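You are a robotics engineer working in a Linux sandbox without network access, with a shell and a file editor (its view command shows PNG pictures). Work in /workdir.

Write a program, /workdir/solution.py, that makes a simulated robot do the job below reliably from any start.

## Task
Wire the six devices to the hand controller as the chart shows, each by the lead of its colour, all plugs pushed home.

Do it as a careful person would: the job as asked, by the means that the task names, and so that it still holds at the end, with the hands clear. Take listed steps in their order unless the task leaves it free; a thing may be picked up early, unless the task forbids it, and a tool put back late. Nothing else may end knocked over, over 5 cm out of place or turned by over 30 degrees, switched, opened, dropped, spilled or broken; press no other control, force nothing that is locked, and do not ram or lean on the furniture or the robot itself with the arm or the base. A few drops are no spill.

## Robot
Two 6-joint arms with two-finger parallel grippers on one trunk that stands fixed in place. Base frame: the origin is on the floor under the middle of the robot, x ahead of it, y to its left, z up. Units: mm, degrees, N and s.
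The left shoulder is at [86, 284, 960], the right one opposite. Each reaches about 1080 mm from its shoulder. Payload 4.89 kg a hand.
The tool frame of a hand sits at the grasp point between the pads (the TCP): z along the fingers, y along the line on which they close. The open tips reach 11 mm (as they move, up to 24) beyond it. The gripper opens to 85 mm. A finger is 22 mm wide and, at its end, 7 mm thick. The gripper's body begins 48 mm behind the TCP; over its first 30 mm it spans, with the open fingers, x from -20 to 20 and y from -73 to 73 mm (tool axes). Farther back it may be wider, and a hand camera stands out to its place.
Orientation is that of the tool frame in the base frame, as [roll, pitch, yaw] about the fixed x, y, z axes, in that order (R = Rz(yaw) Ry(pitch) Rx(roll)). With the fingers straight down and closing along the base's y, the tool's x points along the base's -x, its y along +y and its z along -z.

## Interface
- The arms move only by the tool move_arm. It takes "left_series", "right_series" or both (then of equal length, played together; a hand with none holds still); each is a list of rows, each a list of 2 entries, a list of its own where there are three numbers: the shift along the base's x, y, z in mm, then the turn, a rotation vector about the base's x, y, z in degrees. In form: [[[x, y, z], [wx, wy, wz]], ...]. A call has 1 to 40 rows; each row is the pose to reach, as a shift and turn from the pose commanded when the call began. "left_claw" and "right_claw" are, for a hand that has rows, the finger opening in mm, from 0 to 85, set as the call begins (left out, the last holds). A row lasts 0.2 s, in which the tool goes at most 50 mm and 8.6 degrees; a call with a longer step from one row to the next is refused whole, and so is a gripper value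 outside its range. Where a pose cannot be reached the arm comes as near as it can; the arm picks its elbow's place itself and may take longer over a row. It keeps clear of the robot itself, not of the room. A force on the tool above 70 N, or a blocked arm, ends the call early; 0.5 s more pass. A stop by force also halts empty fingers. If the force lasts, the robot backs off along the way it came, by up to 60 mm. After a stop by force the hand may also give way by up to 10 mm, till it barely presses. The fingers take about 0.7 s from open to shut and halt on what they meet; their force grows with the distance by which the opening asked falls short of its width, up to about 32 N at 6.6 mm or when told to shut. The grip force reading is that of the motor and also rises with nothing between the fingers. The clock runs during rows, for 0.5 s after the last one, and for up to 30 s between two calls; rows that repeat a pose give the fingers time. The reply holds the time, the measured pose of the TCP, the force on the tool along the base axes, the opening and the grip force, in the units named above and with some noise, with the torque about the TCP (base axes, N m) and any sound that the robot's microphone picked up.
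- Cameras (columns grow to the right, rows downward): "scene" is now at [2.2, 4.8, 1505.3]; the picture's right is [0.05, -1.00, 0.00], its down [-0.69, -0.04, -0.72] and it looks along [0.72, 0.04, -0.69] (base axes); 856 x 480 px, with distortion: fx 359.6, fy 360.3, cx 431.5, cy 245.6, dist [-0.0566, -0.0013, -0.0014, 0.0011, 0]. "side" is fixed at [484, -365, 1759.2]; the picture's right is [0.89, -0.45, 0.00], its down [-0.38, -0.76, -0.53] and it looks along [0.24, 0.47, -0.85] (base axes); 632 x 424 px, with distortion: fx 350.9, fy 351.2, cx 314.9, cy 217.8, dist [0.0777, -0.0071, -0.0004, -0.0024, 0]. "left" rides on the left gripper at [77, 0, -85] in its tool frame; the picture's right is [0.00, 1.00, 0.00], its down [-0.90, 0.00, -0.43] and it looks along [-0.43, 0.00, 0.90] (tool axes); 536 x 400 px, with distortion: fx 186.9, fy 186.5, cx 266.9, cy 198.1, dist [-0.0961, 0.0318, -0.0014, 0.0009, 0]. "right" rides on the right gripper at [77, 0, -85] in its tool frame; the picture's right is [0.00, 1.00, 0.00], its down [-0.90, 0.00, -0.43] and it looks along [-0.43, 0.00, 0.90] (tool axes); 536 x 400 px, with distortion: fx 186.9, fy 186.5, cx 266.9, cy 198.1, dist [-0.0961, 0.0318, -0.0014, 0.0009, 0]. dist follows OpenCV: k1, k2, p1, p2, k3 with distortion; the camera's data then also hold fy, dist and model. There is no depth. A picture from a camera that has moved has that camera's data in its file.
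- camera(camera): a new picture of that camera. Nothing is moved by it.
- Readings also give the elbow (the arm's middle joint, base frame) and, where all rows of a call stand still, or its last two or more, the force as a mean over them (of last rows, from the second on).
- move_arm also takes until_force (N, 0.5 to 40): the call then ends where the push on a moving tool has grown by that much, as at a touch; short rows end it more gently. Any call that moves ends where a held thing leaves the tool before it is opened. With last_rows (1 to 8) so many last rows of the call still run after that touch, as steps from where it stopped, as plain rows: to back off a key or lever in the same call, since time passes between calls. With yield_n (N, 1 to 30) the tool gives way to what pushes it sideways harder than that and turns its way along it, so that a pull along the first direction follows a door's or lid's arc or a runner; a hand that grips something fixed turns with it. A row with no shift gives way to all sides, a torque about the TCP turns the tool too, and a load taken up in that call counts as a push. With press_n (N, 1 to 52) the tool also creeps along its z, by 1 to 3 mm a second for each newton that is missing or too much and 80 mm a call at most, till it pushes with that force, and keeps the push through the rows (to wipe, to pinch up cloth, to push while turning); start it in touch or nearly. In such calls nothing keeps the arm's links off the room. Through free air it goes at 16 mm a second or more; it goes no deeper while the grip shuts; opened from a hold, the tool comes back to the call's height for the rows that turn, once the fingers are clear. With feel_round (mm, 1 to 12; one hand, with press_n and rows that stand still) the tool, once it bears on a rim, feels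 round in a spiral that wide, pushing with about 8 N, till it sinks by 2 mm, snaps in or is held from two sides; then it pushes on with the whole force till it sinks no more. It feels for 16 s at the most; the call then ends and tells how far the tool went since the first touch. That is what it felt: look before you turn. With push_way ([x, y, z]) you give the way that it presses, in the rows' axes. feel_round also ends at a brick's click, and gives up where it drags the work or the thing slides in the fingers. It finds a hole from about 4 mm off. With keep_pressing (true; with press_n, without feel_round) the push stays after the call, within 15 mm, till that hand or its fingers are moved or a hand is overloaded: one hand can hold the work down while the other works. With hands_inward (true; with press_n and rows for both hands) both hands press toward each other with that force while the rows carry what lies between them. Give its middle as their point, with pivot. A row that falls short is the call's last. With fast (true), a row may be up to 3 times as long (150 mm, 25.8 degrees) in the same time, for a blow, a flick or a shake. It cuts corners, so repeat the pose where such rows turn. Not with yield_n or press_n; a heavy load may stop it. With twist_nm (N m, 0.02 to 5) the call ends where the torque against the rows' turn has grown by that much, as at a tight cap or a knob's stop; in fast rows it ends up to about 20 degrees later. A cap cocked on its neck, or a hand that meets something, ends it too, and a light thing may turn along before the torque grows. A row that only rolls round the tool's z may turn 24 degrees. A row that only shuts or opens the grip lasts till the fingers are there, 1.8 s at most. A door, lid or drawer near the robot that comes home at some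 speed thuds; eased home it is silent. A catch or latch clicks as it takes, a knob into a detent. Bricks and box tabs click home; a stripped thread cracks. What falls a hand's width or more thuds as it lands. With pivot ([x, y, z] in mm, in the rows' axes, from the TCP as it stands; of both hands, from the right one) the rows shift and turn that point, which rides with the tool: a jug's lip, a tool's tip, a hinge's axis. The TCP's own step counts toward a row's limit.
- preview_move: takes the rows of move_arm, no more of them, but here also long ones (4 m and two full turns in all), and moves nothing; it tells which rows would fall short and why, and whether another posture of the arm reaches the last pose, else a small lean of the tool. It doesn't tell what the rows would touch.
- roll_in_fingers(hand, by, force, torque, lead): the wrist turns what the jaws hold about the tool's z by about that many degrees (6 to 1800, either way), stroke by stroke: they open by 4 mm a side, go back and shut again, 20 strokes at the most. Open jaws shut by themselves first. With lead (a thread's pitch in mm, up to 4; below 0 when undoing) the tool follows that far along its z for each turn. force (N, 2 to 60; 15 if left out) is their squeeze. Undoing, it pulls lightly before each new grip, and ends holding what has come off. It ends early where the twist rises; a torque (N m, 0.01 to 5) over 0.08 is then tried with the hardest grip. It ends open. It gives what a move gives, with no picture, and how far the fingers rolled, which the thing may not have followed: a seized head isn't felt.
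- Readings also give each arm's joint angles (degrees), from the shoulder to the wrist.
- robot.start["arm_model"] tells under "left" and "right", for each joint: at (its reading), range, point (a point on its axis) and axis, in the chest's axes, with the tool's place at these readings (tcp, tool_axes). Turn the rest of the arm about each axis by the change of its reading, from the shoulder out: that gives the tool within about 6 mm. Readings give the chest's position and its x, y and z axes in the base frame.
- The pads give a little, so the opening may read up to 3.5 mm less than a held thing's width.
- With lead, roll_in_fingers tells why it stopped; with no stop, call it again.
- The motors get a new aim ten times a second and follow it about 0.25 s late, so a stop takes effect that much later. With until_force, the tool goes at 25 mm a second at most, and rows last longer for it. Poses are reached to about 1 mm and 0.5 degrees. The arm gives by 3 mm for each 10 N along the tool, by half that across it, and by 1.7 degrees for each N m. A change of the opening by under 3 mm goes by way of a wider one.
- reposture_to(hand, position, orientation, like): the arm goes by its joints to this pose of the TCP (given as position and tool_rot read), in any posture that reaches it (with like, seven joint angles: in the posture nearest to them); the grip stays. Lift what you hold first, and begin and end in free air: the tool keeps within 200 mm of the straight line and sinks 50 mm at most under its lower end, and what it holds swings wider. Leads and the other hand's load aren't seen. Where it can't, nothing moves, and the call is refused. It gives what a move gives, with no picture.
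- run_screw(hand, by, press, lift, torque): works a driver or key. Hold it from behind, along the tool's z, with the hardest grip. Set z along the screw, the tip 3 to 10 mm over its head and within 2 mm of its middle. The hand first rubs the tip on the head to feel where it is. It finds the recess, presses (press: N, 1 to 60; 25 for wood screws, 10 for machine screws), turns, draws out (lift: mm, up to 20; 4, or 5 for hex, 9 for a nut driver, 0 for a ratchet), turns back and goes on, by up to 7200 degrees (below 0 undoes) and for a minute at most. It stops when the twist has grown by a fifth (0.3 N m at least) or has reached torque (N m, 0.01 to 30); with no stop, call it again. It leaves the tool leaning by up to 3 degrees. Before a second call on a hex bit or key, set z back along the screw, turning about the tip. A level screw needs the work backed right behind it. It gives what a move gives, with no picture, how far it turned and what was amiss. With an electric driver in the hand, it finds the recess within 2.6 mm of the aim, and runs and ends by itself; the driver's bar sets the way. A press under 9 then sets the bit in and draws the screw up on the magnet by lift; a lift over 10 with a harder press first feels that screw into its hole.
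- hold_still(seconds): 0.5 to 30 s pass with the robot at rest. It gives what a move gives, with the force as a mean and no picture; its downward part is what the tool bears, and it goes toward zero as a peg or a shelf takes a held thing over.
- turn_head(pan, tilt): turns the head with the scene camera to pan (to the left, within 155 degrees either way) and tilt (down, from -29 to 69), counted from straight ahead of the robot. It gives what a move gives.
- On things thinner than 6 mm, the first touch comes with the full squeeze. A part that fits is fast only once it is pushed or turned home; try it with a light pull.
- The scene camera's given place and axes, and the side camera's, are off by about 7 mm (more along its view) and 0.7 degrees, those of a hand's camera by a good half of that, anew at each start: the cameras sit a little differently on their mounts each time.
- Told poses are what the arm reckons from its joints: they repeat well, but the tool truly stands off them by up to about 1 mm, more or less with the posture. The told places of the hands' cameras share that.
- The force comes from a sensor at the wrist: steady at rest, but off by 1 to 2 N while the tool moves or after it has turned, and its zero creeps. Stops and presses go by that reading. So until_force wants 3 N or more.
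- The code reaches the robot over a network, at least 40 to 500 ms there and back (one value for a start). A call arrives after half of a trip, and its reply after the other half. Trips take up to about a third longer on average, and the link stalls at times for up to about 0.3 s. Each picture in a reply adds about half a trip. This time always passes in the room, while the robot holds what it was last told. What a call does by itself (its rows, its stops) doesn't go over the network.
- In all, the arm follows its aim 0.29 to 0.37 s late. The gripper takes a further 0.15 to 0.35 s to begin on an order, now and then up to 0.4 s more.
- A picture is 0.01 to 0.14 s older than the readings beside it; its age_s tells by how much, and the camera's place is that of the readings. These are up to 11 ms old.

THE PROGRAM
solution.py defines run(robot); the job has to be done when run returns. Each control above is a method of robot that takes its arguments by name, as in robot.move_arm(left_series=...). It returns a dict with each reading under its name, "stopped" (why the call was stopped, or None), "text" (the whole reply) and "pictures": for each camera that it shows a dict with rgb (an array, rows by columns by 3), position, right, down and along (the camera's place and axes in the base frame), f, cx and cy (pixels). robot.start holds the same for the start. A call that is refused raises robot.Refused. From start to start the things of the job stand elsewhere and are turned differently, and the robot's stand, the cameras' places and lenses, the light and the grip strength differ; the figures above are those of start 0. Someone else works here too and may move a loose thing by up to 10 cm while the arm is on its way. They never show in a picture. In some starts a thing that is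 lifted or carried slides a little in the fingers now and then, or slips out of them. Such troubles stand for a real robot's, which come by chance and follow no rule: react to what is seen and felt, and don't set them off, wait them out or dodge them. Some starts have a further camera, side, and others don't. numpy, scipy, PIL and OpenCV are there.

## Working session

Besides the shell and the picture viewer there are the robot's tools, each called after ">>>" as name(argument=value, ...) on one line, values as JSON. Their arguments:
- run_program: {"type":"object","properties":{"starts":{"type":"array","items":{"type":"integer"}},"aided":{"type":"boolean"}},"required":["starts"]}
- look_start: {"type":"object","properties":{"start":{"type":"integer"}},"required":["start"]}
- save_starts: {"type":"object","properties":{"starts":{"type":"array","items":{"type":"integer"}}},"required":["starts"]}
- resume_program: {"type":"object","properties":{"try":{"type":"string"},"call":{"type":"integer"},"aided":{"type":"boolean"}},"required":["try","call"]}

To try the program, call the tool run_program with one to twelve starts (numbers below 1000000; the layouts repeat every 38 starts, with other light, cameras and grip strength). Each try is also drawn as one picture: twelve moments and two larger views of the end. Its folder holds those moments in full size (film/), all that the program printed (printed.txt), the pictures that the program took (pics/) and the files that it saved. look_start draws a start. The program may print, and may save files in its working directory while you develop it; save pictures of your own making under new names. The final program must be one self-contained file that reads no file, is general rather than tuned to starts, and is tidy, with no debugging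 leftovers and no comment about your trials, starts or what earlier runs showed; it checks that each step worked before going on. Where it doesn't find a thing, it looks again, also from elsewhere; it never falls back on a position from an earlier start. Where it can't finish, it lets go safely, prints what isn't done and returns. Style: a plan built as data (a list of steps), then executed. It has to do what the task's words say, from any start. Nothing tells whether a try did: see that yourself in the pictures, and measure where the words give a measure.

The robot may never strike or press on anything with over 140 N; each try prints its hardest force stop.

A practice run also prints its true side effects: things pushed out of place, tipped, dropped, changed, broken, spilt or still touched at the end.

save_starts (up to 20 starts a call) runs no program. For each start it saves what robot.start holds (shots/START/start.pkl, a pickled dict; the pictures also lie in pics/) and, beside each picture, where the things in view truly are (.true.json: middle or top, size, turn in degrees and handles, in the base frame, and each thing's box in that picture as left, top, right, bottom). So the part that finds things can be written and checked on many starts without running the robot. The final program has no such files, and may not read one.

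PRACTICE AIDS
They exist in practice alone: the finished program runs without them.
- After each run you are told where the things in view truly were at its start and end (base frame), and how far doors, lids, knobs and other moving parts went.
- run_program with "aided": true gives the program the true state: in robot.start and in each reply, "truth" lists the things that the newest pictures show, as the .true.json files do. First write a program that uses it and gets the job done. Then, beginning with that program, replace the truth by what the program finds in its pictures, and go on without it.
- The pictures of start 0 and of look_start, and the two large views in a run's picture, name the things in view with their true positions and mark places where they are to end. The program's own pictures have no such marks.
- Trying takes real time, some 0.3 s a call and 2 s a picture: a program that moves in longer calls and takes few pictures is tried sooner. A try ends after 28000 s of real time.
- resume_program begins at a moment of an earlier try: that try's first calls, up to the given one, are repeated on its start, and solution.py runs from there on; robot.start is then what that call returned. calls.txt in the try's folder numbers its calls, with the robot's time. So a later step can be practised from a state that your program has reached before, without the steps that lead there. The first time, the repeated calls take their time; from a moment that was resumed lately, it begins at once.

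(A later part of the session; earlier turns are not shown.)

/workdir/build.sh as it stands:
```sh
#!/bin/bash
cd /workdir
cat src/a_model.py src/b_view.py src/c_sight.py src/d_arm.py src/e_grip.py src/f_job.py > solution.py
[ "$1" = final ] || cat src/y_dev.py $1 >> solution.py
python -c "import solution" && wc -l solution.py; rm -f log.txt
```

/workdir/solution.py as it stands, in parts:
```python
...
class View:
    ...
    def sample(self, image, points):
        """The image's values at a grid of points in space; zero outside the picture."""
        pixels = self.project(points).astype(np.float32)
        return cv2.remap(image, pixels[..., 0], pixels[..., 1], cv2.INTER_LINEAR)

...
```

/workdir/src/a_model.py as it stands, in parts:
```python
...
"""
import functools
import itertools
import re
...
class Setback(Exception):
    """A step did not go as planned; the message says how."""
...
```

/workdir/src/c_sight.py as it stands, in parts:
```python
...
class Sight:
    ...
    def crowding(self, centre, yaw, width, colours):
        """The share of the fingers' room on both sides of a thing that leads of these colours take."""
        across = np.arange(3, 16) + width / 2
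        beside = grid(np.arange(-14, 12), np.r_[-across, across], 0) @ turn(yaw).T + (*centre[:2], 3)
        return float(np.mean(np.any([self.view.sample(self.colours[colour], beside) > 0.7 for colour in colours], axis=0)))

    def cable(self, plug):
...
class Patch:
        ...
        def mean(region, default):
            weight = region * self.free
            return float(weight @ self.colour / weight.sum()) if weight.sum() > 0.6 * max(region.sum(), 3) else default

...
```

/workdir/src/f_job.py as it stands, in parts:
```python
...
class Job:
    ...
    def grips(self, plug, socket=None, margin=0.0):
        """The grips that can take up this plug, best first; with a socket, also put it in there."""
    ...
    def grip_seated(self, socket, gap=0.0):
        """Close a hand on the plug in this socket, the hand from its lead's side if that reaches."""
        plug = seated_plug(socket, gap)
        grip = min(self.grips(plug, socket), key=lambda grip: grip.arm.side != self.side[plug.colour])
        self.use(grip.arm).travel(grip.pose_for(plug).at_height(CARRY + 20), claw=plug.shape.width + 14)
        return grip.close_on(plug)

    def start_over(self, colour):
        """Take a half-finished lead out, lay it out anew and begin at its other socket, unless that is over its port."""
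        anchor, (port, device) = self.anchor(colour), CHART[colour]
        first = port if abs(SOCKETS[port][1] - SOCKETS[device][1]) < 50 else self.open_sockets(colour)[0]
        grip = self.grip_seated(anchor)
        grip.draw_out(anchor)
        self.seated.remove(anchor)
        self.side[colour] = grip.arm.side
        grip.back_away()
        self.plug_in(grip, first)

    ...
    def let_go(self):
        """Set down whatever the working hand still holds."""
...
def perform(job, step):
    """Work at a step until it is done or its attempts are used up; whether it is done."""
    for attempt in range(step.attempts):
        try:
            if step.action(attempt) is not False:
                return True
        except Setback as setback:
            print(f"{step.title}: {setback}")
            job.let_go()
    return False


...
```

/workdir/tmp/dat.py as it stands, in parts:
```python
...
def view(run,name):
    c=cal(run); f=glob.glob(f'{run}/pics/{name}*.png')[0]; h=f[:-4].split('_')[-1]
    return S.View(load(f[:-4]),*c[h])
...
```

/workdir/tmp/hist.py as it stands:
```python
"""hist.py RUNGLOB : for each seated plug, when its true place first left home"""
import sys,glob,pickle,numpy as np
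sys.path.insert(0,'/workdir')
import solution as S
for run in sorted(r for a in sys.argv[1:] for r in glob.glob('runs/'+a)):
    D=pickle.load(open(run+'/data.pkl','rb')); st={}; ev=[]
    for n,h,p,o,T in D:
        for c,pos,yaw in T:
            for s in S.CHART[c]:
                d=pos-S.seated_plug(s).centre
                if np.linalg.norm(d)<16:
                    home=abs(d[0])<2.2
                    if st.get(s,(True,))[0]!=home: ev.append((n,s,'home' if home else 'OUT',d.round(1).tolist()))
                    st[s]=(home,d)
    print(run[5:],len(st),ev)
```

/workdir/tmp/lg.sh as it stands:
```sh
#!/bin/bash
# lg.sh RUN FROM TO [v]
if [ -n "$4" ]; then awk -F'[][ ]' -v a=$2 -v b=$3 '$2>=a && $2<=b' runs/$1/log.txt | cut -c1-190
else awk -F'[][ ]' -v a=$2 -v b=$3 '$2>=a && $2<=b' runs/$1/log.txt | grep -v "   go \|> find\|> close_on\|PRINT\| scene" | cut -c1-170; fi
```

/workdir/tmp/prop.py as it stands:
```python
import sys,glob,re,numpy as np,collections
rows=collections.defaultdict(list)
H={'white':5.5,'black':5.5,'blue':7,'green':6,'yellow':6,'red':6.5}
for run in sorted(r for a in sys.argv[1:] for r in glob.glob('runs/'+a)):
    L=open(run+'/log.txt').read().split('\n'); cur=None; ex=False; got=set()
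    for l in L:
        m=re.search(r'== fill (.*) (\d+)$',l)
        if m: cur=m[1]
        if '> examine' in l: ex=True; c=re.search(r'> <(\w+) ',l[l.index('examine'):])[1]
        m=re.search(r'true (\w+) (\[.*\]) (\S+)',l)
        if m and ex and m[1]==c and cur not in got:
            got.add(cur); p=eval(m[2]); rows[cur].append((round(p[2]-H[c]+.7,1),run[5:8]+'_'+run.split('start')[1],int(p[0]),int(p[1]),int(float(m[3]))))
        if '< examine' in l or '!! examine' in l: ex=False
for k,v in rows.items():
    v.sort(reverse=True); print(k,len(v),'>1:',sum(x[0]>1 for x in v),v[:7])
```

```bash
cd /workdir; python tmp/prop.py '026_*'; python tmp/ins.py '026_*' | cut -c1-260; python tmp/hist.py '026_*'; n=$(grep "!! hoist" runs/026_start102/log.txt | sed 's/^\[0*\([0-9]*\) .*/\1/'); tmp/lg.sh 026_start102 $((n-10)) $((n+35)) v
```

```text
TOUCH 12 >1: 3 [(2.7, '026_82', -24, 369, -20), (1.9, '026_79', -120, 378, -28), (1.1, '026_96', -13, 371, -29), (0.9, '026_94', -68, 380, -6), (0.9, '026_86', 105, 384, -14), (0.8, '026_102', 133, 357, 9), (0.5, '026_98', 48, 401, -12)]
TOUCH READER 12 >1: 3 [(2.7, '026_82', -73, 167, 73), (1.4, '026_108', -58, 163, 70), (1.1, '026_96', -73, 169, 73), (0.9, '026_86', -51, 180, 66), (0.8, '026_100', -74, 168, 74), (0.5, '026_98', -49, 150, 81), (0.4, '026_79', -77, 170, 76)]
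FORCE 12 >1: 2 [(2.7, '026_82', 1, 294, -22), (1.1, '026_96', 115, 320, -19), (0.9, '026_94', 32, 266, 17), (0.9, '026_86', -28, 276, 15), (0.9, '026_79', 17, 310, 2), (0.8, '026_102', 25, 296, -14), (0.5, '026_98', -2, 260, 33)]
FORCE SENSOR 12 >1: 5 [(4.1, '026_99', -86, 407, 93), (3.9, '026_79', -96, 400, 77), (3.5, '026_98', -58, 424, -57), (2.7, '026_82', -70, 384, 68), (1.1, '026_96', -101, 383, 67), (0.9, '026_94', -76, 386, 70), (0.9, '026_86', -80, 385, 71)]
LIGHT 12 >1: 1 [(1.4, '026_108', 88, -363, 1), (0.8, '026_100', 112, -315, 1), (0.4, '026_79', 156, -322, -6), (0.4, '026_102', 125, -366, 2), (0.3, '026_82', 8, -368, 28), (-0.0, '026_99', 117, -366, 15), (-0.1, '026_96', 7, -370, 26)]
RING LIGHT 12 >1: 7 [(5.5, '026_74', -69, -300, -75), (3.5, '026_108', -73, -287, -75), (2.7, '026_82', -57, -255, -64), (2.5, '026_98', -50, -288, -73), (2.4, '026_102', -65, -299, -40), (1.4, '026_86', -60, -288, -51), (1.4, '026_100', -74, -265, -71)]
WRIST 12 >1: 0 [(0.9, '026_108', -33, -272, -10), (0.3, '026_100', -40, -239, 8), (-0.1, '026_79', -79, -273, 34), (-0.1, '026_102', 30, -262, 13), (-0.2, '026_82', 117, -318, -1), (-0.5, '026_99', 144, -314, 28), (-0.6, '026_96', 127, -300, 8)]
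PALM CAMERA 12 >1: 1 [(2.2, '026_82', -42, 446, -16), (0.6, '026_96', 122, 445, 14), (0.4, '026_94', 155, 361, 17), (0.4, '026_86', 68, 462, -34), (0.4, '026_79', -55, 415, 64), (0.3, '026_102', 48, 449, -28), (-0.0, '026_98', -6, 456, 36)]
PALM 12 >1: 1 [(2.2, '026_82', -92, 296, 78), (1.0, '026_108', -82, 273, 62), (0.6, '026_96', -128, 237, 69), (0.4, '026_94', -117, 289, 80), (0.4, '026_86', -111, 289, 78), (0.4, '026_79', -93, 293, 76), (0.3, '026_102', -155, 293, 90)]
WRIST CAMERA 12 >1: 2 [(2.9, '026_102', -68, -221, -59), (1.3, '026_100', -88, -212, -64), (0.9, '026_108', -113, -181, -72), (-0.1, '026_79', -75, -219, -63), (-0.2, '026_98', -98, -210, -63), (-0.2, '026_82', -107, -190, -70), (-0.5, '026_99', -129, -171, -72)]
026_100 170 RING LIGHT c5.0 dx1.7 dz1.3 | push x-3.7 y-0.5 z+3.5 l20  | push x-0.5 y-0.3 z+2.0 l23 SNAP | < is_fast True
026_108 171 RING LIGHT c4.5 dx-2.5 dz3.4 | push x-11.8 y-0.3 z+3.5 l26  | feel x+1.6 y+0.3 z+0.8 l19 SNAP | < is_fast True
026_74 171 RING LIGHT c4.1 dx-3.4 dz5.4 | push x-1.7 y-1.0 z+2.6 l32  | push x-0.3 y-1.1 z+1.5 l34  | push x+3.1 y-0.8 z-0.3 l38  | push x+4.7 y-0.8 z-1.1 l41 SNAP | < is_fast True
026_79 064 TOUCH c1.5 dx0.4 dz1.8 | push x-2.7 y+0.2 z+0.1 l20  | push x+1.6 y+0.5 z-1.3 l22 SNAP | < is_fast True
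026_79 212 POWER SUPPLY c4.5 None | push x-0.9 y+0.5 z+3.0 l20  | push x+2.2 y+0.4 z+1.9 l23 SNAP | < is_fast True
026_95 149 LIGHT c1.1 dx0.8 dz-0.5 | push x-5.0 y+0.4 z-2.2 l19  | push x-4.3 y+0.0 z-3.9 l23  | push x-4.2 y+0.3 z-5.1 l26  | push x-3.7 y+0.2 z-6.3 l29  | push x-4.3 y+0.1 z-2.5 l21  | push x-0.6 y+0.5 z-0.7 l17 SNAP | < is_fast True
026_98 144 FORCE SENSOR c4.7 dx0.9 dz3.4 | push x-3.8 y-0.7 z+1.5 l20  | push x-1.8 y-0.9 z+0.0 l23  | push x+2.1 y-1.0 z-1.5 l26 SNAP | < is_fast True
026_98 190 RING LIGHT c4.6 dx1.5 dz2.4 | push x-2.3 y-1.1 z+1.9 l20  | push x-0.9 y-1.1 z+0.4 l23  | push x+3.6 y-0.8 z-0.7 l26 SNAP | < is_fast True
144
026_start100 10 []
026_start102 10 []
026_start108 10 []
026_start74 10 []
026_start79 10 []
026_start82 10 []
026_start86 10 []
026_start94 10 []
026_start95 10 []
026_start96 10 []
026_start98 10 [(160, 'FORCE SENSOR', 'OUT', [2.8, -0.5, -1.4]), (186, 'FORCE SENSOR', 'home', [2.0, -1.7, -0.2]), (206, 'FORCE SENSOR', 'OUT', [2.8, -0.5, -1.4]), (272, 'FORCE SENSOR', 'home', [2.0, -1.7, -0.2]), (316, 'FORCE SENSOR', 'OUT', [2.8, -0.5, -1.4]), (342, 'FORCE SENSOR', 'home', [2.0, -1.7, -0.2]), (350, 'FORCE SENSOR', 'OUT', [2.8, -0.5, -1.4])]
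026_start99 10 []
[223 594] == fill WRIST 0
[223 594] > find  black
[226 598]    pic right <[75.4, -273.2, 175.5] y-0 l15> w 85.2
[226 598]       true black [92.3, -280.7, 4.7] 15.9
[226 598] < find [<black [29.9, -263.6, 5.5] y14 s0.91>, <black [91.3, -281.4, 5.5] y16 s0.90>]
[226 598] > examine <right l20 c1.5> <black [29.9, -263.6, 5.5] y14 s0.91>
[227 602]    go r <[29.1, -263.1, 64.7] y14 l20> F [-0.1, 0.9, 0.6] w 31.6 {'claw': 31} 
[228 602]    pic right <[29.1, -263.1, 64.7] y14 l20> w 31.6
[228 602]       true black [30.3, -262.6, 4.7] 13.9
[228 602] < examine [<black [29.4, -263.4, 5.5] y14 s1.03>, ]
[228 602] > close_on <right l20 c1.5> <black [29.4, -263.4, 5.5] y14 s1.03>
[230 607]    go r <[28.8, -263.8, 5.3] y14 l20> F [-0.1, 0.1, 0.4] w 31.6 {'until_force': 7} 
[231 609]    go r <[28.8, -263.8, 5.3] y14 l20> F [-0.2, 0.4, 0.2] w 19.6 {'claw': 19.5} 
[232 611]    go r <[28.8, -263.8, 5.4] y14 l20> F [-0.1, 0.5, 0.3] w 16.8 {'claw': 0} 
[232 611] < close_on <right l20 c1.6>
[232 611] > hoist <right l20 c1.6> <black [-15.0, 69.0, 32.0] y0 s0.00> [-85.0, -206.0, 0.0]
[233 618]    go r <[28.6, -263.5, 141.3] y14 l20> F [-0.2, -0.4, -0.4] w 0.0 {'until_force': 7.0} the held thing left the  heard: thud
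[233 618] !! hoist the right hand was stopped: stopped in row 9 (right hand): the held thing left the tool; the commanded pose is now the measured one
[233 618] scene
[234 618] PRINT the black lead to WRIST: the right hand was stopped: stopped in row 9 (right hand): the held thing left the tool; the commanded pose is now the measured one
[234 618] > let_go 
[234 618] == fill WRIST 1
[234 618] > find  black
[237 622]    pic right <[-60.2, -205.9, 174.9] y-0 l5> w 84.8
[237 622] < find [<black [35.7, -258.1, 5.5] y5 s0.84>, <black [90.4, -281.1, 5.5] y15 s0.89>]
[237 622] > examine <right l20 c1.5> <black [35.7, -258.1, 5.5] y5 s0.84>
[238 625]    go r <[34.8, -258.5, 65.0] y5 l20> F [0.3, -0.4, -0.3] w 30.8 {'claw': 31} 
[239 625]    pic right <[34.8, -258.5, 65.0] y5 l20> w 30.8
[239 625]       true black [38.3, -257.7, 4.7] 3.9
[239 625] < examine [<black [36.6, -258.6, 5.5] y4 s1.03>, ]
[239 625] > close_on <right l20 c1.5> <black [36.6, -258.6, 5.5] y4 s1.03>
[241 631]    go r <[35.5, -258.1, 5.7] y4 l20> F [0.2, 0.6, -0.8] w 30.8 {'until_force': 7} 
[242 633]    go r <[35.5, -258.1, 5.7] y4 l20> F [0.2, 0.5, -0.7] w 19.6 {'claw': 19.5} 
[243 635]    go r <[35.5, -258.1, 5.7] y4 l20> F [0.3, 0.5, -0.5] w 16.8 {'claw': 0} 
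[243 635] < close_on <right l20 c1.9>
[243 635] > hoist <right l20 c1.9> <black [-15.0, 69.0, 32.0] y0 s0.00> [-60.0, -206.0, 0.0]
[248 669] > insert <right l20 c1.9> WRIST 0
[251 678]    go r <[-32.0, 69.1, 32.3] y-0 l20> F [-0.4, -0.4, 0.3] w 17.2 {} 
[252 681]    go r <[-17.1, 69.8, 31.8] y0 l19> F [-1.5, 0.0, -0.9] w 16.8 {'until_force': 17.0} the force on the tool ch heard: snap
[253 683]    go r <[-17.2, 69.7, 31.7] y0 l20> F [-2.7, 2.7, -0.2] w 16.8 {} 
[254 685]    go r <[-17.3, 69.5, 31.5] y0 l20> F [6.7, 3.4, -3.1] w 16.8 {} 
[255 687]    go r <[-17.0, 69.9, 32.0] y-0 l19> F [-0.9, 0.9, 0.0] w 16.8 {'until_force': 12} the force on the tool ch
[255 687] < is_fast True
[256 689]    go r <[-16.9, 70.0, 31.9] y-0 l19> F [0.1, 0.2, -0.3] w 30.0 {'claw': 29.8} 
[257 690] scene
[258 690] == fill PALM CAMERA 0
[258 690] > find  white
[262 700]    pic left <[94.2, 449.7, 175.0] y-0 l15> w 85.2
[262 700]       true white [112.0, 453.9, 5.1] -28.0
[262 700] < find [<white [47.0, 448.8, 5.5] y-28 s0.90>, <white [111.1, 452.4, 5.5] y-29 s0.92>]
[262 700] > examine <left l20 c1.5> <white [47.0, 448.8, 5.5] y-28 s0.90>
[263 704]    go l <[46.2, 450.2, 64.8] y-28 l20> F [1.6, 0.4, 0.8] w 31.6 {'claw': 31} 
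[264 704]    pic left <[46.2, 450.2, 64.8] y-28 l20> w 31.6
[264 704]       true white [48.0, 449.8, 5.1] -28.0
[264 704] < examine [<white [47.7, 448.7, 5.5] y-29 s0.96>, ]
[264 704] > close_on <left l20 c1.5> <white [47.7, 448.7, 5.5] y-29 s0.96>
[266 710]    go l <[46.7, 449.1, 5.2] y-29 l20> F [0.5, -0.7, 0.2] w 31.6 {'until_force': 7} 
[267 712]    go l <[46.7, 449.1, 5.2] y-29 l20> F [0.6, -0.5, -0.7] w 19.6 {'claw': 19.5} 
[268 714]    go l <[46.7, 449.1, 5.2] y-29 l20> F [0.3, -0.6, -0.1] w 16.8 {'claw': 0} 
[268 714] < close_on <left l20 c1.4>
[268 714] > hoist <left l20 c1.4> <white [49.0, 38.0, 85.0] y0 s0.00> [-85.0, 313.0, 0.0]
```

View /workdir/runs/026_start79/film.png

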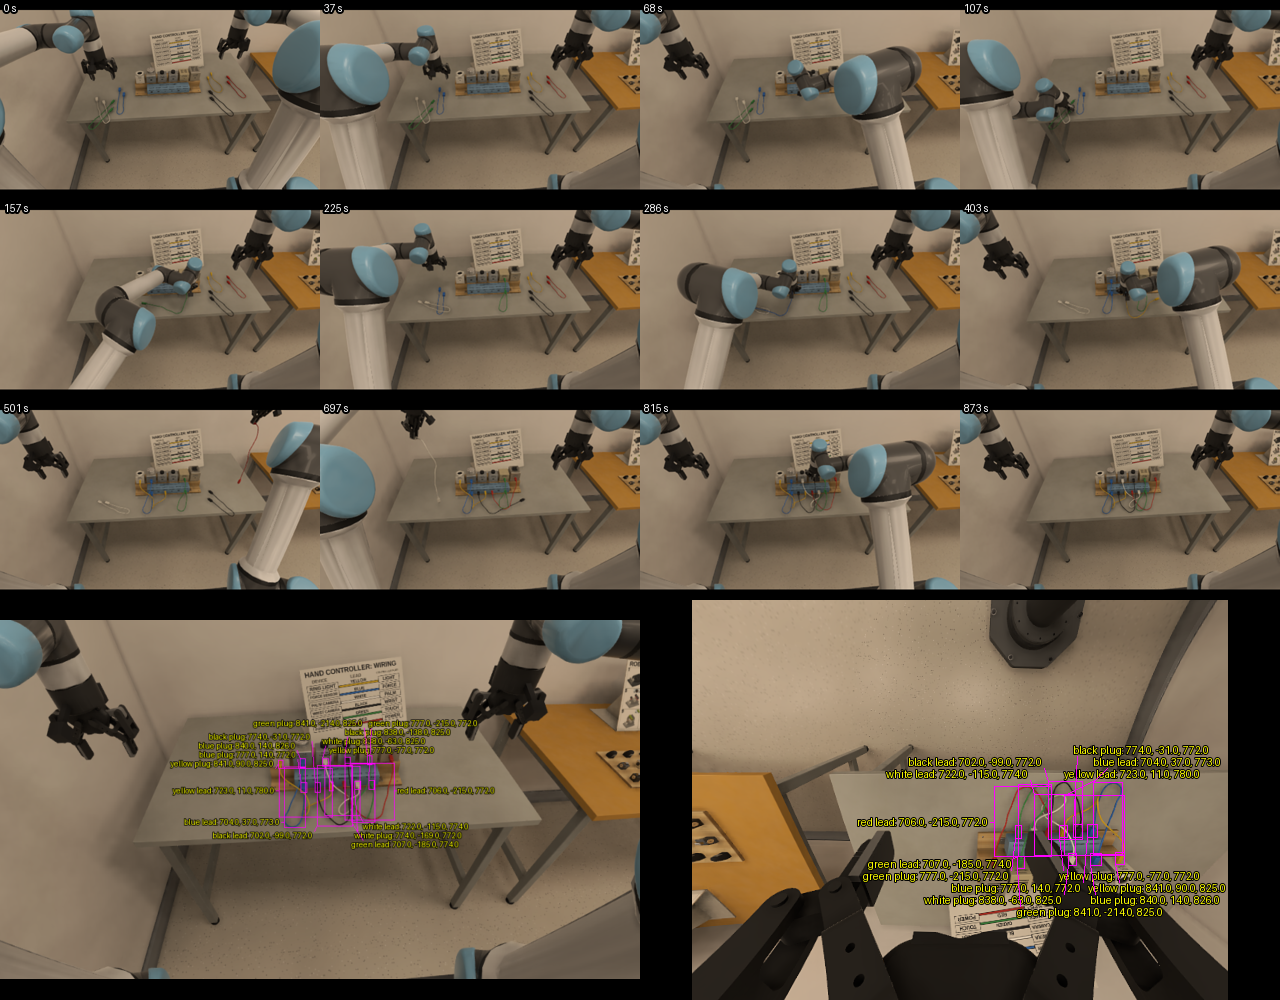

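```bash
cd /workdir && python - <<'E'
def edit(p,*pairs):
    s=open(p).read()
    for a,b in pairs:
        assert s.count(a)==1,(s.count(a),a); s=s.replace(a,b)
    open(p,'w').write(s)
edit('src/a_model.py',("import functools\n","import contextlib\nimport functools\n"))
edit('src/f_job.py',
('''        grip = min(self.grips(plug, socket), key=lambda grip: grip.arm.side != self.side[plug.colour])
''','''        grip = min(self.grips(plug, socket), key=lambda grip: grip.arm.side != self.side[plug.colour], default=None)
        if grip is None:
            raise Setback(f"no hand reaches the plug in {socket}")
'''),
('''            job.let_go()
    return False''','''            with contextlib.suppress(Setback):
                job.let_go()
    return False'''),
('''        """Take a half-finished lead out, lay it out anew and begin at its other socket, unless that is over its port."""
''','''        """Take a half-finished lead out and lay it out anew.

        It then begins at its other socket, unless its cable would hang over its port from there.
        """
'''))
edit('src/c_sight.py',
('''        return float(np.mean(np.any([self.view.sample(self.colours[colour], beside) > 0.7 for colour in colours], axis=0)))
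''','''        taken = [self.view.sample(self.colours[colour], beside) > 0.7 for colour in colours]
        return float(np.any(taken, axis=0).mean())
'''))
E
./build.sh final; awk 'length>120{print FILENAME": "FNR": "length}' solution.py; python -m pyflakes solution.py 2>&1 | head; grep -n "#" solution.py | grep -v "# ---" | cut -c1-150; ./build.sh && timeout 500 python tmp/mock.py 0.08 0 10 | tail -3
```

```text
1340 solution.py
python3.13: No module named pyflakes
20:# The wiring chart: lead colour -> (controller port, device).
30:# Middles of the labelled sockets' mouths.
54:BODY, RELIEF = 30.0, 10.0       # lengths of a plug's body and of the sleeve behind it
55:CABLE = 350.0                   # usable length of cable between two plugs
56:TABLE_HEIGHT = 740.0            # nominal; refined from the sockets' heights
57:TABLE_END, CHART_END = 620, 260     # how far the table and the chart behind the rig reach to either side
59:# The rig as boxes (x range, y range, z range).
270:# Colours of the leads, as multiples of the table's colour.
334:    on_edge: bool = False       # standing on its narrow side
361:        if self.colour == "white":      # only its lit top stands out from the table
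543:FINGER_REACH = 23.5             # from the TCP to the tips of nearly shut fingers
546:HIGH = 175.0                    # fingertips at this height pass over the rig
737:LANE, CARRY = -70.0, 110.0      # plugs are carried along this x, at this height
738:HANG = 450.0                    # from this height a lead hangs free,
739:PEAK = 610.0                    # and from this one it slips out of another lead's loop
740:LANDING_X = (-85, -60, -100)    # a hanging lead is laid out along one of these lines,
741:SPAN = 275.0                    # its plugs this far apart
742:HOVER = 65.0                    # fingertip height for the close look at a plug
743:SNAG = 7.0                      # a pull that means a cable is caught; a seated plug stands more
744:PUSH = 17.0                     # sends a plug home
745:ROCKING = (3, 6, 9, 0, -3, -6)  # changes of lean that free a plug wedged in its socket
758:    clearance: float = 1.5      # of the fingertips over the plug's underside
759:    on_edge: bool = False       # the plug stood on its narrow side
928:# A port is filled before a device's cable comes to hang over it, and each lead begins at
929:# the socket from which its other plug comes down well clear of the finished leads.
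932:ROUNDS = 3                      # the later rounds only do what is left undone
936:PINCH = 22.0                    # opening of the fingers before they pinch a cable
937:SURE = 0.68                     # the score of a plug that is seen for sure
938:GAP_LIMIT = 2.2                 # a plug seen farther off its socket's face is not home
939:PATIENCE = 4                    # moves on a lead's second plug before the lead is laid out anew
950:        self.unchecked = False                              # leads were handled since the last inspection
954:        self.misses = {colour: [] for colour in CHART}      # places where a plug could not be used
956:        self.moves = dict.fromkeys(CHART, 0)                # since the lead was last laid out
1070:        if not self.anchor(plug.colour):        # only that arm can lay the lead out on its side
1436 solution.py
ok 10 of 10
```

>>> run_program(starts=[97,103,104,105,106,109,110,101,107,111,113,93], aided=true)

```text
start 97: the program ran to its end; ended at 848 s after 336 calls; force stops 0; side effects: none; picture: runs/027_start97/film.png
truly, at the start (base frame, mm): yellow lead middle [874.0, -422.0, 742.0]; yellow plug middle [957.0, -381.0, 746.0], turned -123.0 degrees; yellow plug middle [984.0, -439.0, 746.0], turned -123.0 degrees; blue lead middle [724.0, 113.0, 743.0]; blue plug middle [806.0, 149.0, 747.0], turned -54.0 degrees; blue plug middle [831.0, 208.0, 747.0], turned -54.0 degrees; white lead middle [683.0, 329.0, 742.0]; white plug middle [770.0, 340.0, 745.0], turned -70.0 degrees; white plug middle [810.0, 391.0, 745.0], turned -70.0 degrees; black lead middle [735.0, -351.0, 742.0]; black plug middle [824.0, -349.0, 745.0], turned -102.0 degrees; black plug middle [871.0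, -394.0, 745.0], turned -102.0 degrees; green lead middle [883.0, 317.0, 742.0]; green plug middle [969.0, 289.0, 746.0], turned -96.0 degrees; green plug middle [1027.0, 317.0, 746.0], turned -96.0 degrees; red lead middle [725.0, -555.0, 742.0]
truly, at the end (base frame, mm): yellow lead middle [813.0, -20.0, 797.0]; yellow plug middle [891.0, 90.0, 825.0], turned -88.0 degrees; yellow plug middle [827.0, -77.0, 772.0], turned -90.0 degrees; blue lead middle [753.0, 34.0, 772.0]; blue plug middle [827.0, 15.0, 772.0], turned -90.0 degrees; blue plug middle [891.0, 14.0, 825.0], turned -90.0 degrees; white lead middle [781.0, -72.0, 782.0]; white plug middle [888.0, -62.0, 825.0], turned -90.0 degrees; white plug middle [824.0, -169.0, 772.0], turned -90.0 degrees; black lead middle [761.0, -109.0, 778.0]; black plug middle [888.0, -138.0, 825.0], turned -90.0 degrees; black plug middle [824.0, -31.0, 772.0], turned -90.0 degrees; green lead middle [755.0, -189.0, 773.0]; green plug middle [827.0, -215.0, 772.0], turned -90.0 degrees; green plug middle [891.0, -214.0, 825.0], turned -90.0 degrees; red lead middle [757.0, -214.0, 773.0]
All twelve plugs are home.
clock 847.9 calls 336

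start 103: the program ran to its end; ended at 817 s after 331 calls; force stops 0; side effects: none; picture: runs/027_start103/film.png
truly, at the start (base frame, mm): yellow lead middle [835.0, -449.0, 742.0]; yellow plug middle [931.0, -436.0, 746.0], turned -122.0 degrees; yellow plug middle [959.0, -494.0, 746.0], turned -122.0 degrees; blue lead middle [732.0, 161.0, 743.0]; blue plug middle [820.0, 144.0, 747.0], turned -88.0 degrees; blue plug middle [875.0, 180.0, 747.0], turned -88.0 degrees; white lead middle [850.0, 367.0, 742.0]; white plug middle [911.0, 304.0, 745.0], turned -123.0 degrees; white plug middle [976.0, 302.0, 745.0], turned -123.0 degrees; black lead middle [630.0, -437.0, 742.0]; black plug middle [709.0, -398.0, 745.0], turned -77.0 degrees; black plug middle [770.0, -419.0, 745.0], turned -77.0 degrees; green lead middle [692.0, 270.0, 742.0]; green plug middle [771.0, 225.0, 746.0], turned -107.0 degrees; green plug middle [834.0, 242.0, 746.0], turned -107.0 degrees; red lead middle [663.0, -628.0, 742.0]
truly, at the end (base frame, mm): yellow lead middle [744.0, -69.0, 787.0]; yellow plug middle [841.0, 40.0, 825.0], turned -90.0 degrees; yellow plug middle [777.0, -127.0, 772.0], turned -90.0 degrees; blue lead middle [706.0, -12.0, 769.0]; blue plug middle [776.0, -35.0, 772.0], turned -90.0 degrees; blue plug middle [840.0, -37.0, 825.0], turned -90.0 degrees; white lead middle [723.0, -133.0, 783.0]; white plug middle [838.0, -112.0, 825.0], turned -90.0 degrees; white plug middle [774.0, -220.0, 772.0], turned -90.0 degrees; black lead middle [701.0, -142.0, 776.0]; black plug middle [774.0, -81.0, 772.0], turned -90.0 degrees; black plug middle [838.0, -188.0, 826.0], turned -90.0 degrees; green lead middle [709.0,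 -234.0, 770.0]; green plug middle [777.0, -265.0, 772.0], turned -90.0 degrees; green plug middle [841.0, -264.0, 825.0], turned -90.0 degrees; red lead middle [706.0, -264.0, 775.0]
All twelve plugs are home.
clock 816.8 calls 331

start 104: the program ran to its end; ended at 1035 s after 433 calls; force stops 0; side effects: none; picture: runs/027_start104/film.png
truly, at the start (base frame, mm): yellow lead middle [629.0, -375.0, 742.0]; yellow plug middle [713.0, -342.0, 746.0], turned -81.0 degrees; yellow plug middle [772.0, -366.0, 746.0], turned -81.0 degrees; blue lead middle [747.0, 238.0, 745.0]; blue plug middle [827.0, 186.0, 747.0], turned -109.0 degrees; blue plug middle [886.0, 215.0, 747.0], turned -111.0 degrees; white lead middle [644.0, 299.0, 742.0]; white plug middle [724.0, 336.0, 745.0], turned -52.0 degrees; white plug middle [747.0, 396.0, 745.0], turned -52.0 degrees; black lead middle [761.0, -399.0, 742.0]; black plug middle [845.0, -364.0, 745.0], turned -88.0 degrees; black plug middle [902.0, -396.0, 745.0], turned -88.0 degrees; green lead middle [816.0, 233.0, 742.0]; green plug middle [901.0, 268.0, 746.0], turned -54.0 degrees; green plug middle [924.0, 327.0, 746.0], turned -57.0 degrees; red lead middle [854.0, -478.0, 742.0]
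truly, at the end (base frame, mm): yellow lead middle [706.0, 16.0, 783.0]; yellow plug middle [777.0, -77.0, 772.0], turned -90.0 degrees; yellow plug middle [841.0, 90.0, 825.0], turned 90.0 degrees; blue lead middle [703.0, 7.0, 771.0]; blue plug middle [776.0, 14.0, 772.0], turned -90.0 degrees; blue plug middle [840.0, 14.0, 825.0], turned -91.0 degrees; white lead middle [734.0, -71.0, 783.0]; white plug middle [838.0, -63.0, 825.0], turned -90.0 degrees; white plug middle [774.0, -170.0, 773.0], turned -90.0 degrees; black lead middle [703.0, -101.0, 772.0]; black plug middle [774.0, -31.0, 772.0], turned -90.0 degrees; black plug middle [838.0, -138.0, 825.0], turned -90.0 degrees; green lead middle [705.0, -189.0, 774.0]; green plug middle [777.0, -215.0, 772.0], turned -90.0 degrees; green plug middle [841.0, -214.0, 825.0], turned -90.0 degrees; red lead middle [706.0, -215.0, 773.0]
All twelve plugs are home.
clock 1035.3 calls 433

start 105: the program ran to its end; ended at 952 s after 333 calls; force stops 0; side effects: none; picture: runs/027_start105/film.png
truly, at the start (base frame, mm): yellow lead middle [865.0, -392.0, 742.0]; yellow plug middle [950.0, -363.0, 746.0], turned -84.0 degrees; yellow plug middle [1009.0, -391.0, 746.0], turned -84.0 degrees; blue lead middle [818.0, 336.0, 742.0]; blue plug middle [907.0, 329.0, 747.0], turned -85.0 degrees; blue plug middle [959.0, 368.0, 747.0], turned -85.0 degrees; white lead middle [764.0, 483.0, 742.0]; white plug middle [848.0, 455.0, 745.0], turned -96.0 degrees; white plug middle [906.0, 483.0, 745.0], turned -96.0 degrees; black lead middle [738.0, -242.0, 742.0]; black plug middle [826.0, -248.0, 745.0], turned -107.0 degrees; black plug middle [869.0, -297.0, 745.0], turned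 -107.0 degrees; green lead middle [667.0, 362.0, 741.0]; green plug middle [757.0, 355.0, 746.0], turned -82.0 degrees; green plug middle [806.0, 397.0, 746.0], turned -82.0 degrees; red lead middle [680.0, -472.0, 742.0]
truly, at the end (base frame, mm): yellow lead middle [765.0, 113.0, 786.0]; yellow plug middle [827.0, 23.0, 772.0], turned -90.0 degrees; yellow plug middle [891.0, 190.0, 825.0], turned -90.0 degrees; blue lead middle [748.0, 108.0, 783.0]; blue plug middle [827.0, 114.0, 772.0], turned -90.0 degrees; blue plug middle [891.0, 113.0, 825.0], turned 90.0 degrees; white lead middle [782.0, 27.0, 781.0]; white plug middle [888.0, 37.0, 824.0], turned -90.0 degrees; white plug middle [824.0, -70.0, 772.0], turned -90.0 degrees; black lead middle [774.0, -21.0, 776.0]; black plug middle [888.0, -38.0, 827.0], turned -90.0 degrees; black plug middle [825.0, 69.0, 772.0], turned -90.0 degrees; green lead middle [759.0, -98.0, 769.0]; green plug middle [827.0, -115.0, 772.0], turned -90.0 degrees; green plug middle [891.0, -114.0, 825.0], turned -90.0 degrees; red lead middle [755.0, -109.0, 776.0]
All twelve plugs are home.
clock 951.0 calls 333

start 106: the program ran to its end; ended at 802 s after 331 calls; force stops 0; side effects: none; picture: runs/027_start106/film.png
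truly, at the start (base frame, mm): yellow lead middle [767.0, -355.0, 742.0]; yellow plug middle [857.0, -363.0, 746.0], turned -107.0 degrees; yellow plug middle [900.0, -411.0, 746.0], turned -107.0 degrees; blue lead middle [777.0, 323.0, 743.0]; blue plug middle [866.0, 308.0, 747.0], turned -87.0 degrees; blue plug middle [919.0, 345.0, 747.0], turned -87.0 degrees; white lead middle [821.0, 493.0, 742.0]; white plug middle [901.0, 455.0, 745.0], turned -102.0 degrees; white plug middle [962.0, 476.0, 745.0], turned -102.0 degrees; black lead middle [829.0, -278.0, 742.0]; black plug middle [917.0, -279.0, 745.0], turned -104.0 degrees; black plug middle [962.0, -325.0, 745.0], turned -104.0 degrees; green lead middle [773.0, 419.0, 742.0]; green plug middle [859.0, 390.0, 746.0], turned -97.0 degrees; green plug middle [918.0, 417.0, 746.0], turned -97.0 degrees; red lead middle [728.0, -436.0, 742.0]
truly, at the end (base frame, mm): yellow lead middle [720.0, 113.0, 776.0]; yellow plug middle [777.0, 23.0, 772.0], turned -90.0 degrees; yellow plug middle [841.0, 190.0, 825.0], turned -90.0 degrees; blue lead middle [704.0, 136.0, 771.0]; blue plug middle [777.0, 115.0, 772.0], turned -90.0 degrees; blue plug middle [841.0, 114.0, 825.0], turned -90.0 degrees; white lead middle [732.0, 22.0, 784.0]; white plug middle [839.0, 37.0, 825.0], turned -90.0 degrees; white plug middle [774.0, -69.0, 772.0], turned -90.0 degrees; black lead middle [725.0, -19.0, 778.0]; black plug middle [838.0, -38.0, 827.0], turned -90.0 degrees; black plug middle [775.0, 69.0, 772.0], turned -90.0 degrees; green lead middle [709.0, -99.0, 770.0]; green plug middle [777.0, -115.0, 772.0], turned -90.0 degrees; green plug middle [841.0, -114.0, 825.0], turned -90.0 degrees; red lead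 middle [705.0, -110.0, 777.0]
All twelve plugs are home.
clock 801.4 calls 331

start 109: the program ran to its end; ended at 921 s after 329 calls; force stops 0; side effects: none; picture: runs/027_start109/film.png
truly, at the start (base frame, mm): yellow lead middle [766.0, -467.0, 742.0]; yellow plug middle [853.0, -428.0, 746.0], turned -76.0 degrees; yellow plug middle [905.0, -447.0, 746.0], turned -78.0 degrees; blue lead middle [600.0, 230.0, 740.0]; blue plug middle [689.0, 216.0, 747.0], turned -86.0 degrees; blue plug middle [741.0, 254.0, 747.0], turned -86.0 degrees; white lead middle [631.0, 457.0, 742.0]; white plug middle [701.0, 403.0, 745.0], turned -115.0 degrees; white plug middle [765.0, 411.0, 745.0], turned -115.0 degrees; black lead middle [751.0, -394.0, 742.0]; black plug middle [832.0, -360.0, 745.0], turned -80.0 degrees; black plug middle [893.0, -384.0, 745.0], turned -80.0 degrees; green lead middle [697.0, 372.0, 742.0]; green plug middle [786.0, 354.0, 746.0], turned -89.0 degrees; green plug middle [840.0, 389.0, 746.0], turned -89.0 degrees; red lead middle [826.0, -505.0, 744.0]
truly, at the end (base frame, mm): yellow lead middle [722.0, 64.0, 777.0]; yellow plug middle [777.0, -27.0, 772.0], turned -90.0 degrees; yellow plug middle [841.0, 140.0, 825.0], turned -90.0 degrees; blue lead middle [704.0, 87.0, 772.0]; blue plug middle [776.0, 64.0, 772.0], turned -90.0 degrees; blue plug middle [841.0, 63.0, 825.0], turned -90.0 degrees; white lead middle [721.0, -65.0, 775.0]; white plug middle [838.0, -13.0, 825.0], turned -90.0 degrees; white plug middle [774.0, -119.0, 772.0], turned -90.0 degrees; black lead middle [701.0, -47.0, 775.0]; black plug middle [775.0, 18.0, 772.0], turned -90.0 degrees; black plug middle [838.0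, -88.0, 826.0], turned -90.0 degrees; green lead middle [703.0, -148.0, 771.0]; green plug middle [777.0, -165.0, 772.0], turned -90.0 degrees; green plug middle [841.0, -164.0, 825.0], turned -90.0 degrees; red lead middle [707.0, -163.0, 777.0]
All twelve plugs are home.
clock 919.7 calls 329

start 110: the program ran to its end; ended at 858 s after 335 calls; force stops 0; side effects: none; picture: runs/027_start110/film.png
truly, at the start (base frame, mm): yellow lead middle [679.0, -317.0, 742.0]; yellow plug middle [767.0, -298.0, 746.0], turned -91.0 degrees; yellow plug middle [822.0, -333.0, 746.0], turned -91.0 degrees; blue lead middle [680.0, 382.0, 743.0]; blue plug middle [757.0, 336.0, 747.0], turned -108.0 degrees; blue plug middle [820.0, 351.0, 747.0], turned -108.0 degrees; white lead middle [768.0, 506.0, 744.0]; white plug middle [857.0, 505.0, 746.0], turned -75.0 degrees; white plug middle [902.0, 552.0, 745.0], turned -81.0 degrees; black lead middle [631.0, -195.0, 742.0]; black plug middle [719.0, -195.0, 745.0], turned -103.0 degrees; black plug middle [765.0, -240.0, 745.0], turned -103.0 degrees; green lead middle [786.0, 482.0, 744.0]; green plug middle [851.0, 422.0, 746.0], turned -120.0 degrees; green plug middle [918.0, 423.0, 746.0], turned -115.0 degrees; red lead middle [682.0, -387.0, 742.0]
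truly, at the end (base frame, mm): yellow lead middle [718.0, 163.0, 777.0]; yellow plug middle [777.0, 73.0, 772.0], turned -90.0 degrees; yellow plug middle [841.0, 240.0, 825.0], turned -90.0 degrees; blue lead middle [705.0, 187.0, 772.0]; blue plug middle [776.0, 165.0, 772.0], turned -90.0 degrees; blue plug middle [840.0, 164.0, 826.0], turned -90.0 degrees; white lead middle [722.0, 35.0, 774.0]; white plug middle [838.0, 88.0, 825.0], turned -90.0 degrees; white plug middle [774.0, -19.0, 772.0], turned -90.0 degrees; black lead middle [701.0, 54.0, 773.0]; black plug middle [775.0, 119.0, 772.0], turned -90.0 degrees; black plug middle [838.0, 12.0, 825.0], turned -90.0 degrees; green lead middle [706.0, -35.0, 774.0]; green plug middle [777.0, -65.0, 772.0], turned -90.0 degrees; green plug middle [841.0, -64.0, 825.0], turned -90.0 degrees; red lead middle [706.0, -66.0, 772.0]
All twelve plugs are home.
clock 857.2 calls 335

start 101: the program ran to its end; ended at 806 s after 345 calls; force stops 0; side effects: none; picture: runs/027_start101/film.png
truly, at the start (base frame, mm): yellow lead middle [810.0, -431.0, 745.0]; yellow plug middle [900.0, -418.0, 746.0], turned -93.0 degrees; yellow plug middle [951.0, -454.0, 746.0], turned -90.0 degrees; blue lead middle [797.0, 232.0, 743.0]; blue plug middle [887.0, 227.0, 747.0], turned -81.0 degrees; blue plug middle [936.0, 269.0, 747.0], turned -81.0 degrees; white lead middle [666.0, 423.0, 742.0]; white plug middle [754.0, 416.0, 745.0], turned -82.0 degrees; white plug middle [804.0, 457.0, 745.0], turned -82.0 degrees; black lead middle [813.0, -404.0, 743.0]; black plug middle [885.0, -358.0, 745.0], turned -78.0 degrees; black plug middle [954.0, -374.0, 745.0], turned -71.0 degrees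; green lead middle [763.0, 300.0, 742.0]; green plug middle [852.0, 316.0, 746.0], turned -67.0 degrees; green plug middle [889.0, 369.0, 746.0], turned -67.0 degrees; red lead middle [803.0, -501.0, 742.0]
truly, at the end (base frame, mm): yellow lead middle [717.0, 65.0, 778.0]; yellow plug middle [777.0, -27.0, 772.0], turned -90.0 degrees; yellow plug middle [841.0, 140.0, 825.0], turned -90.0 degrees; blue lead middle [718.0, 83.0, 771.0]; blue plug middle [841.0, 64.0, 825.0], turned -90.0 degrees; blue plug middle [776.0, 65.0, 771.0], turned -90.0 degrees; white lead middle [721.0, -64.0, 776.0]; white plug middle [838.0, -12.0, 825.0], turned -90.0 degrees; white plug middle [774.0, -119.0, 772.0], turned -90.0 degrees; black lead middle [710.0, -67.0, 776.0]; black plug middle [838.0, -88.0, 825.0], turned 90.0 degrees; black plug middle [774.0, 19.0, 772.0], turned 90.0 degrees; green lead middle [706.0, -138.0, 772.0]; green plug middle [777.0, -165.0, 772.0], turned -90.0 degrees; green plug middle [841.0, -164.0, 825.0], turned -90.0 degrees; red lead middle [706.0, -166.0, 772.0]
All twelve plugs are home.
clock 806.1 calls 345

start 107: the program ran to its end; ended at 854 s after 345 calls; force stops 0; side effects: none; picture: runs/027_start107/film.png
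truly, at the start (base frame, mm): yellow lead middle [601.0, -298.0, 740.0]; yellow plug middle [690.0, -279.0, 746.0], turned -91.0 degrees; yellow plug middle [744.0, -312.0, 746.0], turned -89.0 degrees; blue lead middle [689.0, 158.0, 743.0]; blue plug middle [773.0, 190.0, 747.0], turned -57.0 degrees; blue plug middle [800.0, 248.0, 747.0], turned -57.0 degrees; white lead middle [750.0, 381.0, 742.0]; white plug middle [837.0, 399.0, 745.0], turned -65.0 degrees; white plug middle [872.0, 453.0, 745.0], turned -65.0 degrees; black lead middle [763.0, -345.0, 742.0]; black plug middle [848.0, -320.0, 745.0], turned -85.0 degrees; black plug middle [904.0, -352.0, 745.0], turned -88.0 degrees; green lead middle [841.0, 214.0, 748.0]; green plug middle [933.0, 227.0, 746.0], turned -54.0 degrees; green plug middle [958.0, 287.0, 746.0], turned -54.0 degrees; red lead middle [823.0, -497.0, 742.0]
truly, at the end (base frame, mm): yellow lead middle [719.0, 65.0, 777.0]; yellow plug middle [777.0, -27.0, 772.0], turned -90.0 degrees; yellow plug middle [841.0, 140.0, 825.0], turned -90.0 degrees; blue lead middle [719.0, 86.0, 772.0]; blue plug middle [840.0, 64.0, 826.0], turned -91.0 degrees; blue plug middle [777.0, 65.0, 772.0], turned -90.0 degrees; white lead middle [727.0, -45.0, 778.0]; white plug middle [838.0, -12.0, 825.0], turned -90.0 degrees; white plug middle [774.0, -119.0, 772.0], turned -90.0 degrees; black lead middle [701.0, -46.0, 775.0]; black plug middle [774.0, 19.0, 772.0], turned -90.0 degrees; black plug middle [838.0, -88.0, 826.0], turned -90.0 degrees; green lead middle [730.0, -130.0, 766.0]; green plug middle [841.0, -164.0, 825.0], turned -90.0 degrees; green plug middle [777.0, -165.0, 772.0], turned -90.0 degrees; red lead middle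 [707.0, -166.0, 773.0]
the yellow lead to RING LIGHT: something is between the fingers and the yellow plug
All twelve plugs are home.
clock 853.3 calls 345

start 111: the program ran to its end; ended at 858 s after 333 calls; force stops 0; side effects: none; picture: runs/027_start111/film.png
truly, at the start (base frame, mm): yellow lead middle [830.0, -352.0, 743.0]; yellow plug middle [921.0, -341.0, 746.0], turned -110.0 degrees; yellow plug middle [962.0, -392.0, 746.0], turned -110.0 degrees; blue lead middle [652.0, 284.0, 742.0]; blue plug middle [742.0, 282.0, 747.0], turned -79.0 degrees; blue plug middle [789.0, 326.0, 747.0], turned -79.0 degrees; white lead middle [657.0, 407.0, 742.0]; white plug middle [744.0, 422.0, 745.0], turned -67.0 degrees; white plug middle [781.0, 475.0, 745.0], turned -67.0 degrees; black lead middle [618.0, -278.0, 741.0]; black plug middle [704.0, -256.0, 745.0], turned -88.0 degrees; black plug middle [760.0, -288.0, 745.0], turned -88.0 degrees; green lead middle [714.0, 368.0, 742.0]; green plug middle [805.0, 367.0, 746.0], turned -78.0 degrees; green plug middle [851.0, 412.0, 746.0], turned -78.0 degrees; red lead middle [784.0, -420.0, 742.0]
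truly, at the end (base frame, mm): yellow lead middle [718.0, 111.0, 782.0]; yellow plug middle [776.0, 23.0, 772.0], turned -90.0 degrees; yellow plug middle [841.0, 190.0, 825.0], turned -89.0 degrees; blue lead middle [703.0, 134.0, 772.0]; blue plug middle [776.0, 115.0, 772.0], turned -90.0 degrees; blue plug middle [840.0, 114.0, 824.0], turned -90.0 degrees; white lead middle [722.0, -14.0, 774.0]; white plug middle [838.0, 38.0, 825.0], turned -90.0 degrees; white plug middle [775.0, -69.0, 772.0], turned -90.0 degrees; black lead middle [702.0, 3.0, 773.0]; black plug middle [774.0, 69.0, 772.0], turned -90.0 degrees; black plug middle [839.0, -38.0, 825.0], turned -90.0 degrees; green lead middle [706.0, -86.0, 773.0]; green plug middle [777.0, -115.0, 772.0], turned -90.0 degrees; green plug middle [841.0, -114.0, 825.0], turned -90.0 degrees; red lead middle [706.0, -116.0, 772.0]
All twelve plugs are home.
clock 857.9 calls 333

start 113: the program ran to its end; ended at 816 s after 335 calls; force stops 0; side effects: none; picture: runs/027_start113/film.png
truly, at the start (base frame, mm): yellow lead middle [749.0, -374.0, 742.0]; yellow plug middle [836.0, -350.0, 746.0], turned -87.0 degrees; yellow plug middle [892.0, -381.0, 746.0], turned -87.0 degrees; blue lead middle [688.0, 291.0, 743.0]; blue plug middle [752.0, 227.0, 747.0], turned -123.0 degrees; blue plug middle [816.0, 226.0, 747.0], turned -123.0 degrees; white lead middle [774.0, 466.0, 742.0]; white plug middle [836.0, 402.0, 745.0], turned -123.0 degrees; white plug middle [900.0, 401.0, 745.0], turned -123.0 degrees; black lead middle [621.0, -286.0, 742.0]; black plug middle [709.0, -289.0, 745.0], turned -105.0 degrees; black plug middle [754.0, -336.0, 745.0], turned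 -105.0 degrees; green lead middle [781.0, 330.0, 742.0]; green plug middle [870.0, 310.0, 746.0], turned -90.0 degrees; green plug middle [925.0, 344.0, 746.0], turned -90.0 degrees; red lead middle [843.0, -460.0, 742.0]
truly, at the end (base frame, mm): yellow lead middle [719.0, 63.0, 777.0]; yellow plug middle [777.0, -27.0, 772.0], turned -90.0 degrees; yellow plug middle [841.0, 140.0, 825.0], turned -90.0 degrees; blue lead middle [704.0, 86.0, 772.0]; blue plug middle [777.0, 65.0, 772.0], turned -90.0 degrees; blue plug middle [841.0, 64.0, 825.0], turned -90.0 degrees; white lead middle [721.0, -66.0, 772.0]; white plug middle [838.0, -13.0, 823.0], turned -89.0 degrees; white plug middle [774.0, -119.0, 772.0], turned -90.0 degrees; black lead middle [702.0, -48.0, 772.0]; black plug middle [774.0, 19.0, 772.0], turned -90.0 degrees; black plug middle [838.0, -88.0, 825.0], turned -90.0 degrees; green lead middle [705.0, -138.0, 773.0]; green plug middle [777.0, -165.0, 772.0], turned -90.0 degrees; green plug middle [841.0, -164.0, 825.0], turned -90.0 degrees; red lead middle [706.0, -165.0, 772.0]
All twelve plugs are home.
clock 816.1 calls 335

start 93: the program ran to its end; ended at 860 s after 330 calls; force stops 0; side effects: none; picture: runs/027_start93/film.png
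truly, at the start (base frame, mm): yellow lead middle [759.0, -329.0, 744.0]; yellow plug middle [851.0, -329.0, 746.0], turned -117.0 degrees; yellow plug middle [885.0, -384.0, 746.0], turned -117.0 degrees; blue lead middle [771.0, 241.0, 743.0]; blue plug middle [861.0, 249.0, 747.0], turned -72.0 degrees; blue plug middle [903.0, 299.0, 747.0], turned -72.0 degrees; white lead middle [628.0, 460.0, 742.0]; white plug middle [692.0, 399.0, 745.0], turned -121.0 degrees; white plug middle [756.0, 400.0, 745.0], turned -121.0 degrees; black lead middle [653.0, -257.0, 742.0]; black plug middle [740.0, -272.0, 745.0], turned -113.0 degrees; black plug middle [777.0, -325.0, 745.0], turned -113.0 degrees; green lead middle [642.0, 348.0, 742.0]; green plug middle [724.0, 311.0, 746.0], turned -102.0 degrees; green plug middle [785.0, 333.0, 746.0], turned -102.0 degrees; red lead middle [761.0, -471.0, 742.0]
truly, at the end (base frame, mm): yellow lead middle [736.0, 42.0, 782.0]; yellow plug middle [841.0, 140.0, 825.0], turned -90.0 degrees; yellow plug middle [777.0, -27.0, 772.0], turned -90.0 degrees; blue lead middle [717.0, 79.0, 771.0]; blue plug middle [841.0, 63.0, 825.0], turned -90.0 degrees; blue plug middle [776.0, 65.0, 772.0], turned -90.0 degrees; white lead middle [730.0, -27.0, 784.0]; white plug middle [838.0, -13.0, 825.0], turned -90.0 degrees; white plug middle [774.0, -120.0, 772.0], turned -90.0 degrees; black lead middle [702.0, -46.0, 772.0]; black plug middle [775.0, 19.0, 772.0], turned -90.0 degrees; black plug middle [838.0, -88.0, 825.0], turned -90.0 degrees; green lead middle [706.0, -136.0, 774.0]; green plug middle [777.0, -165.0, 772.0], turned -90.0 degrees; green plug middle [841.0, -164.0, 825.0], turned -90.0 degrees; red lead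 middle [706.0, -166.0, 773.0]
All twelve plugs are home.
clock 859.8 calls 330
```

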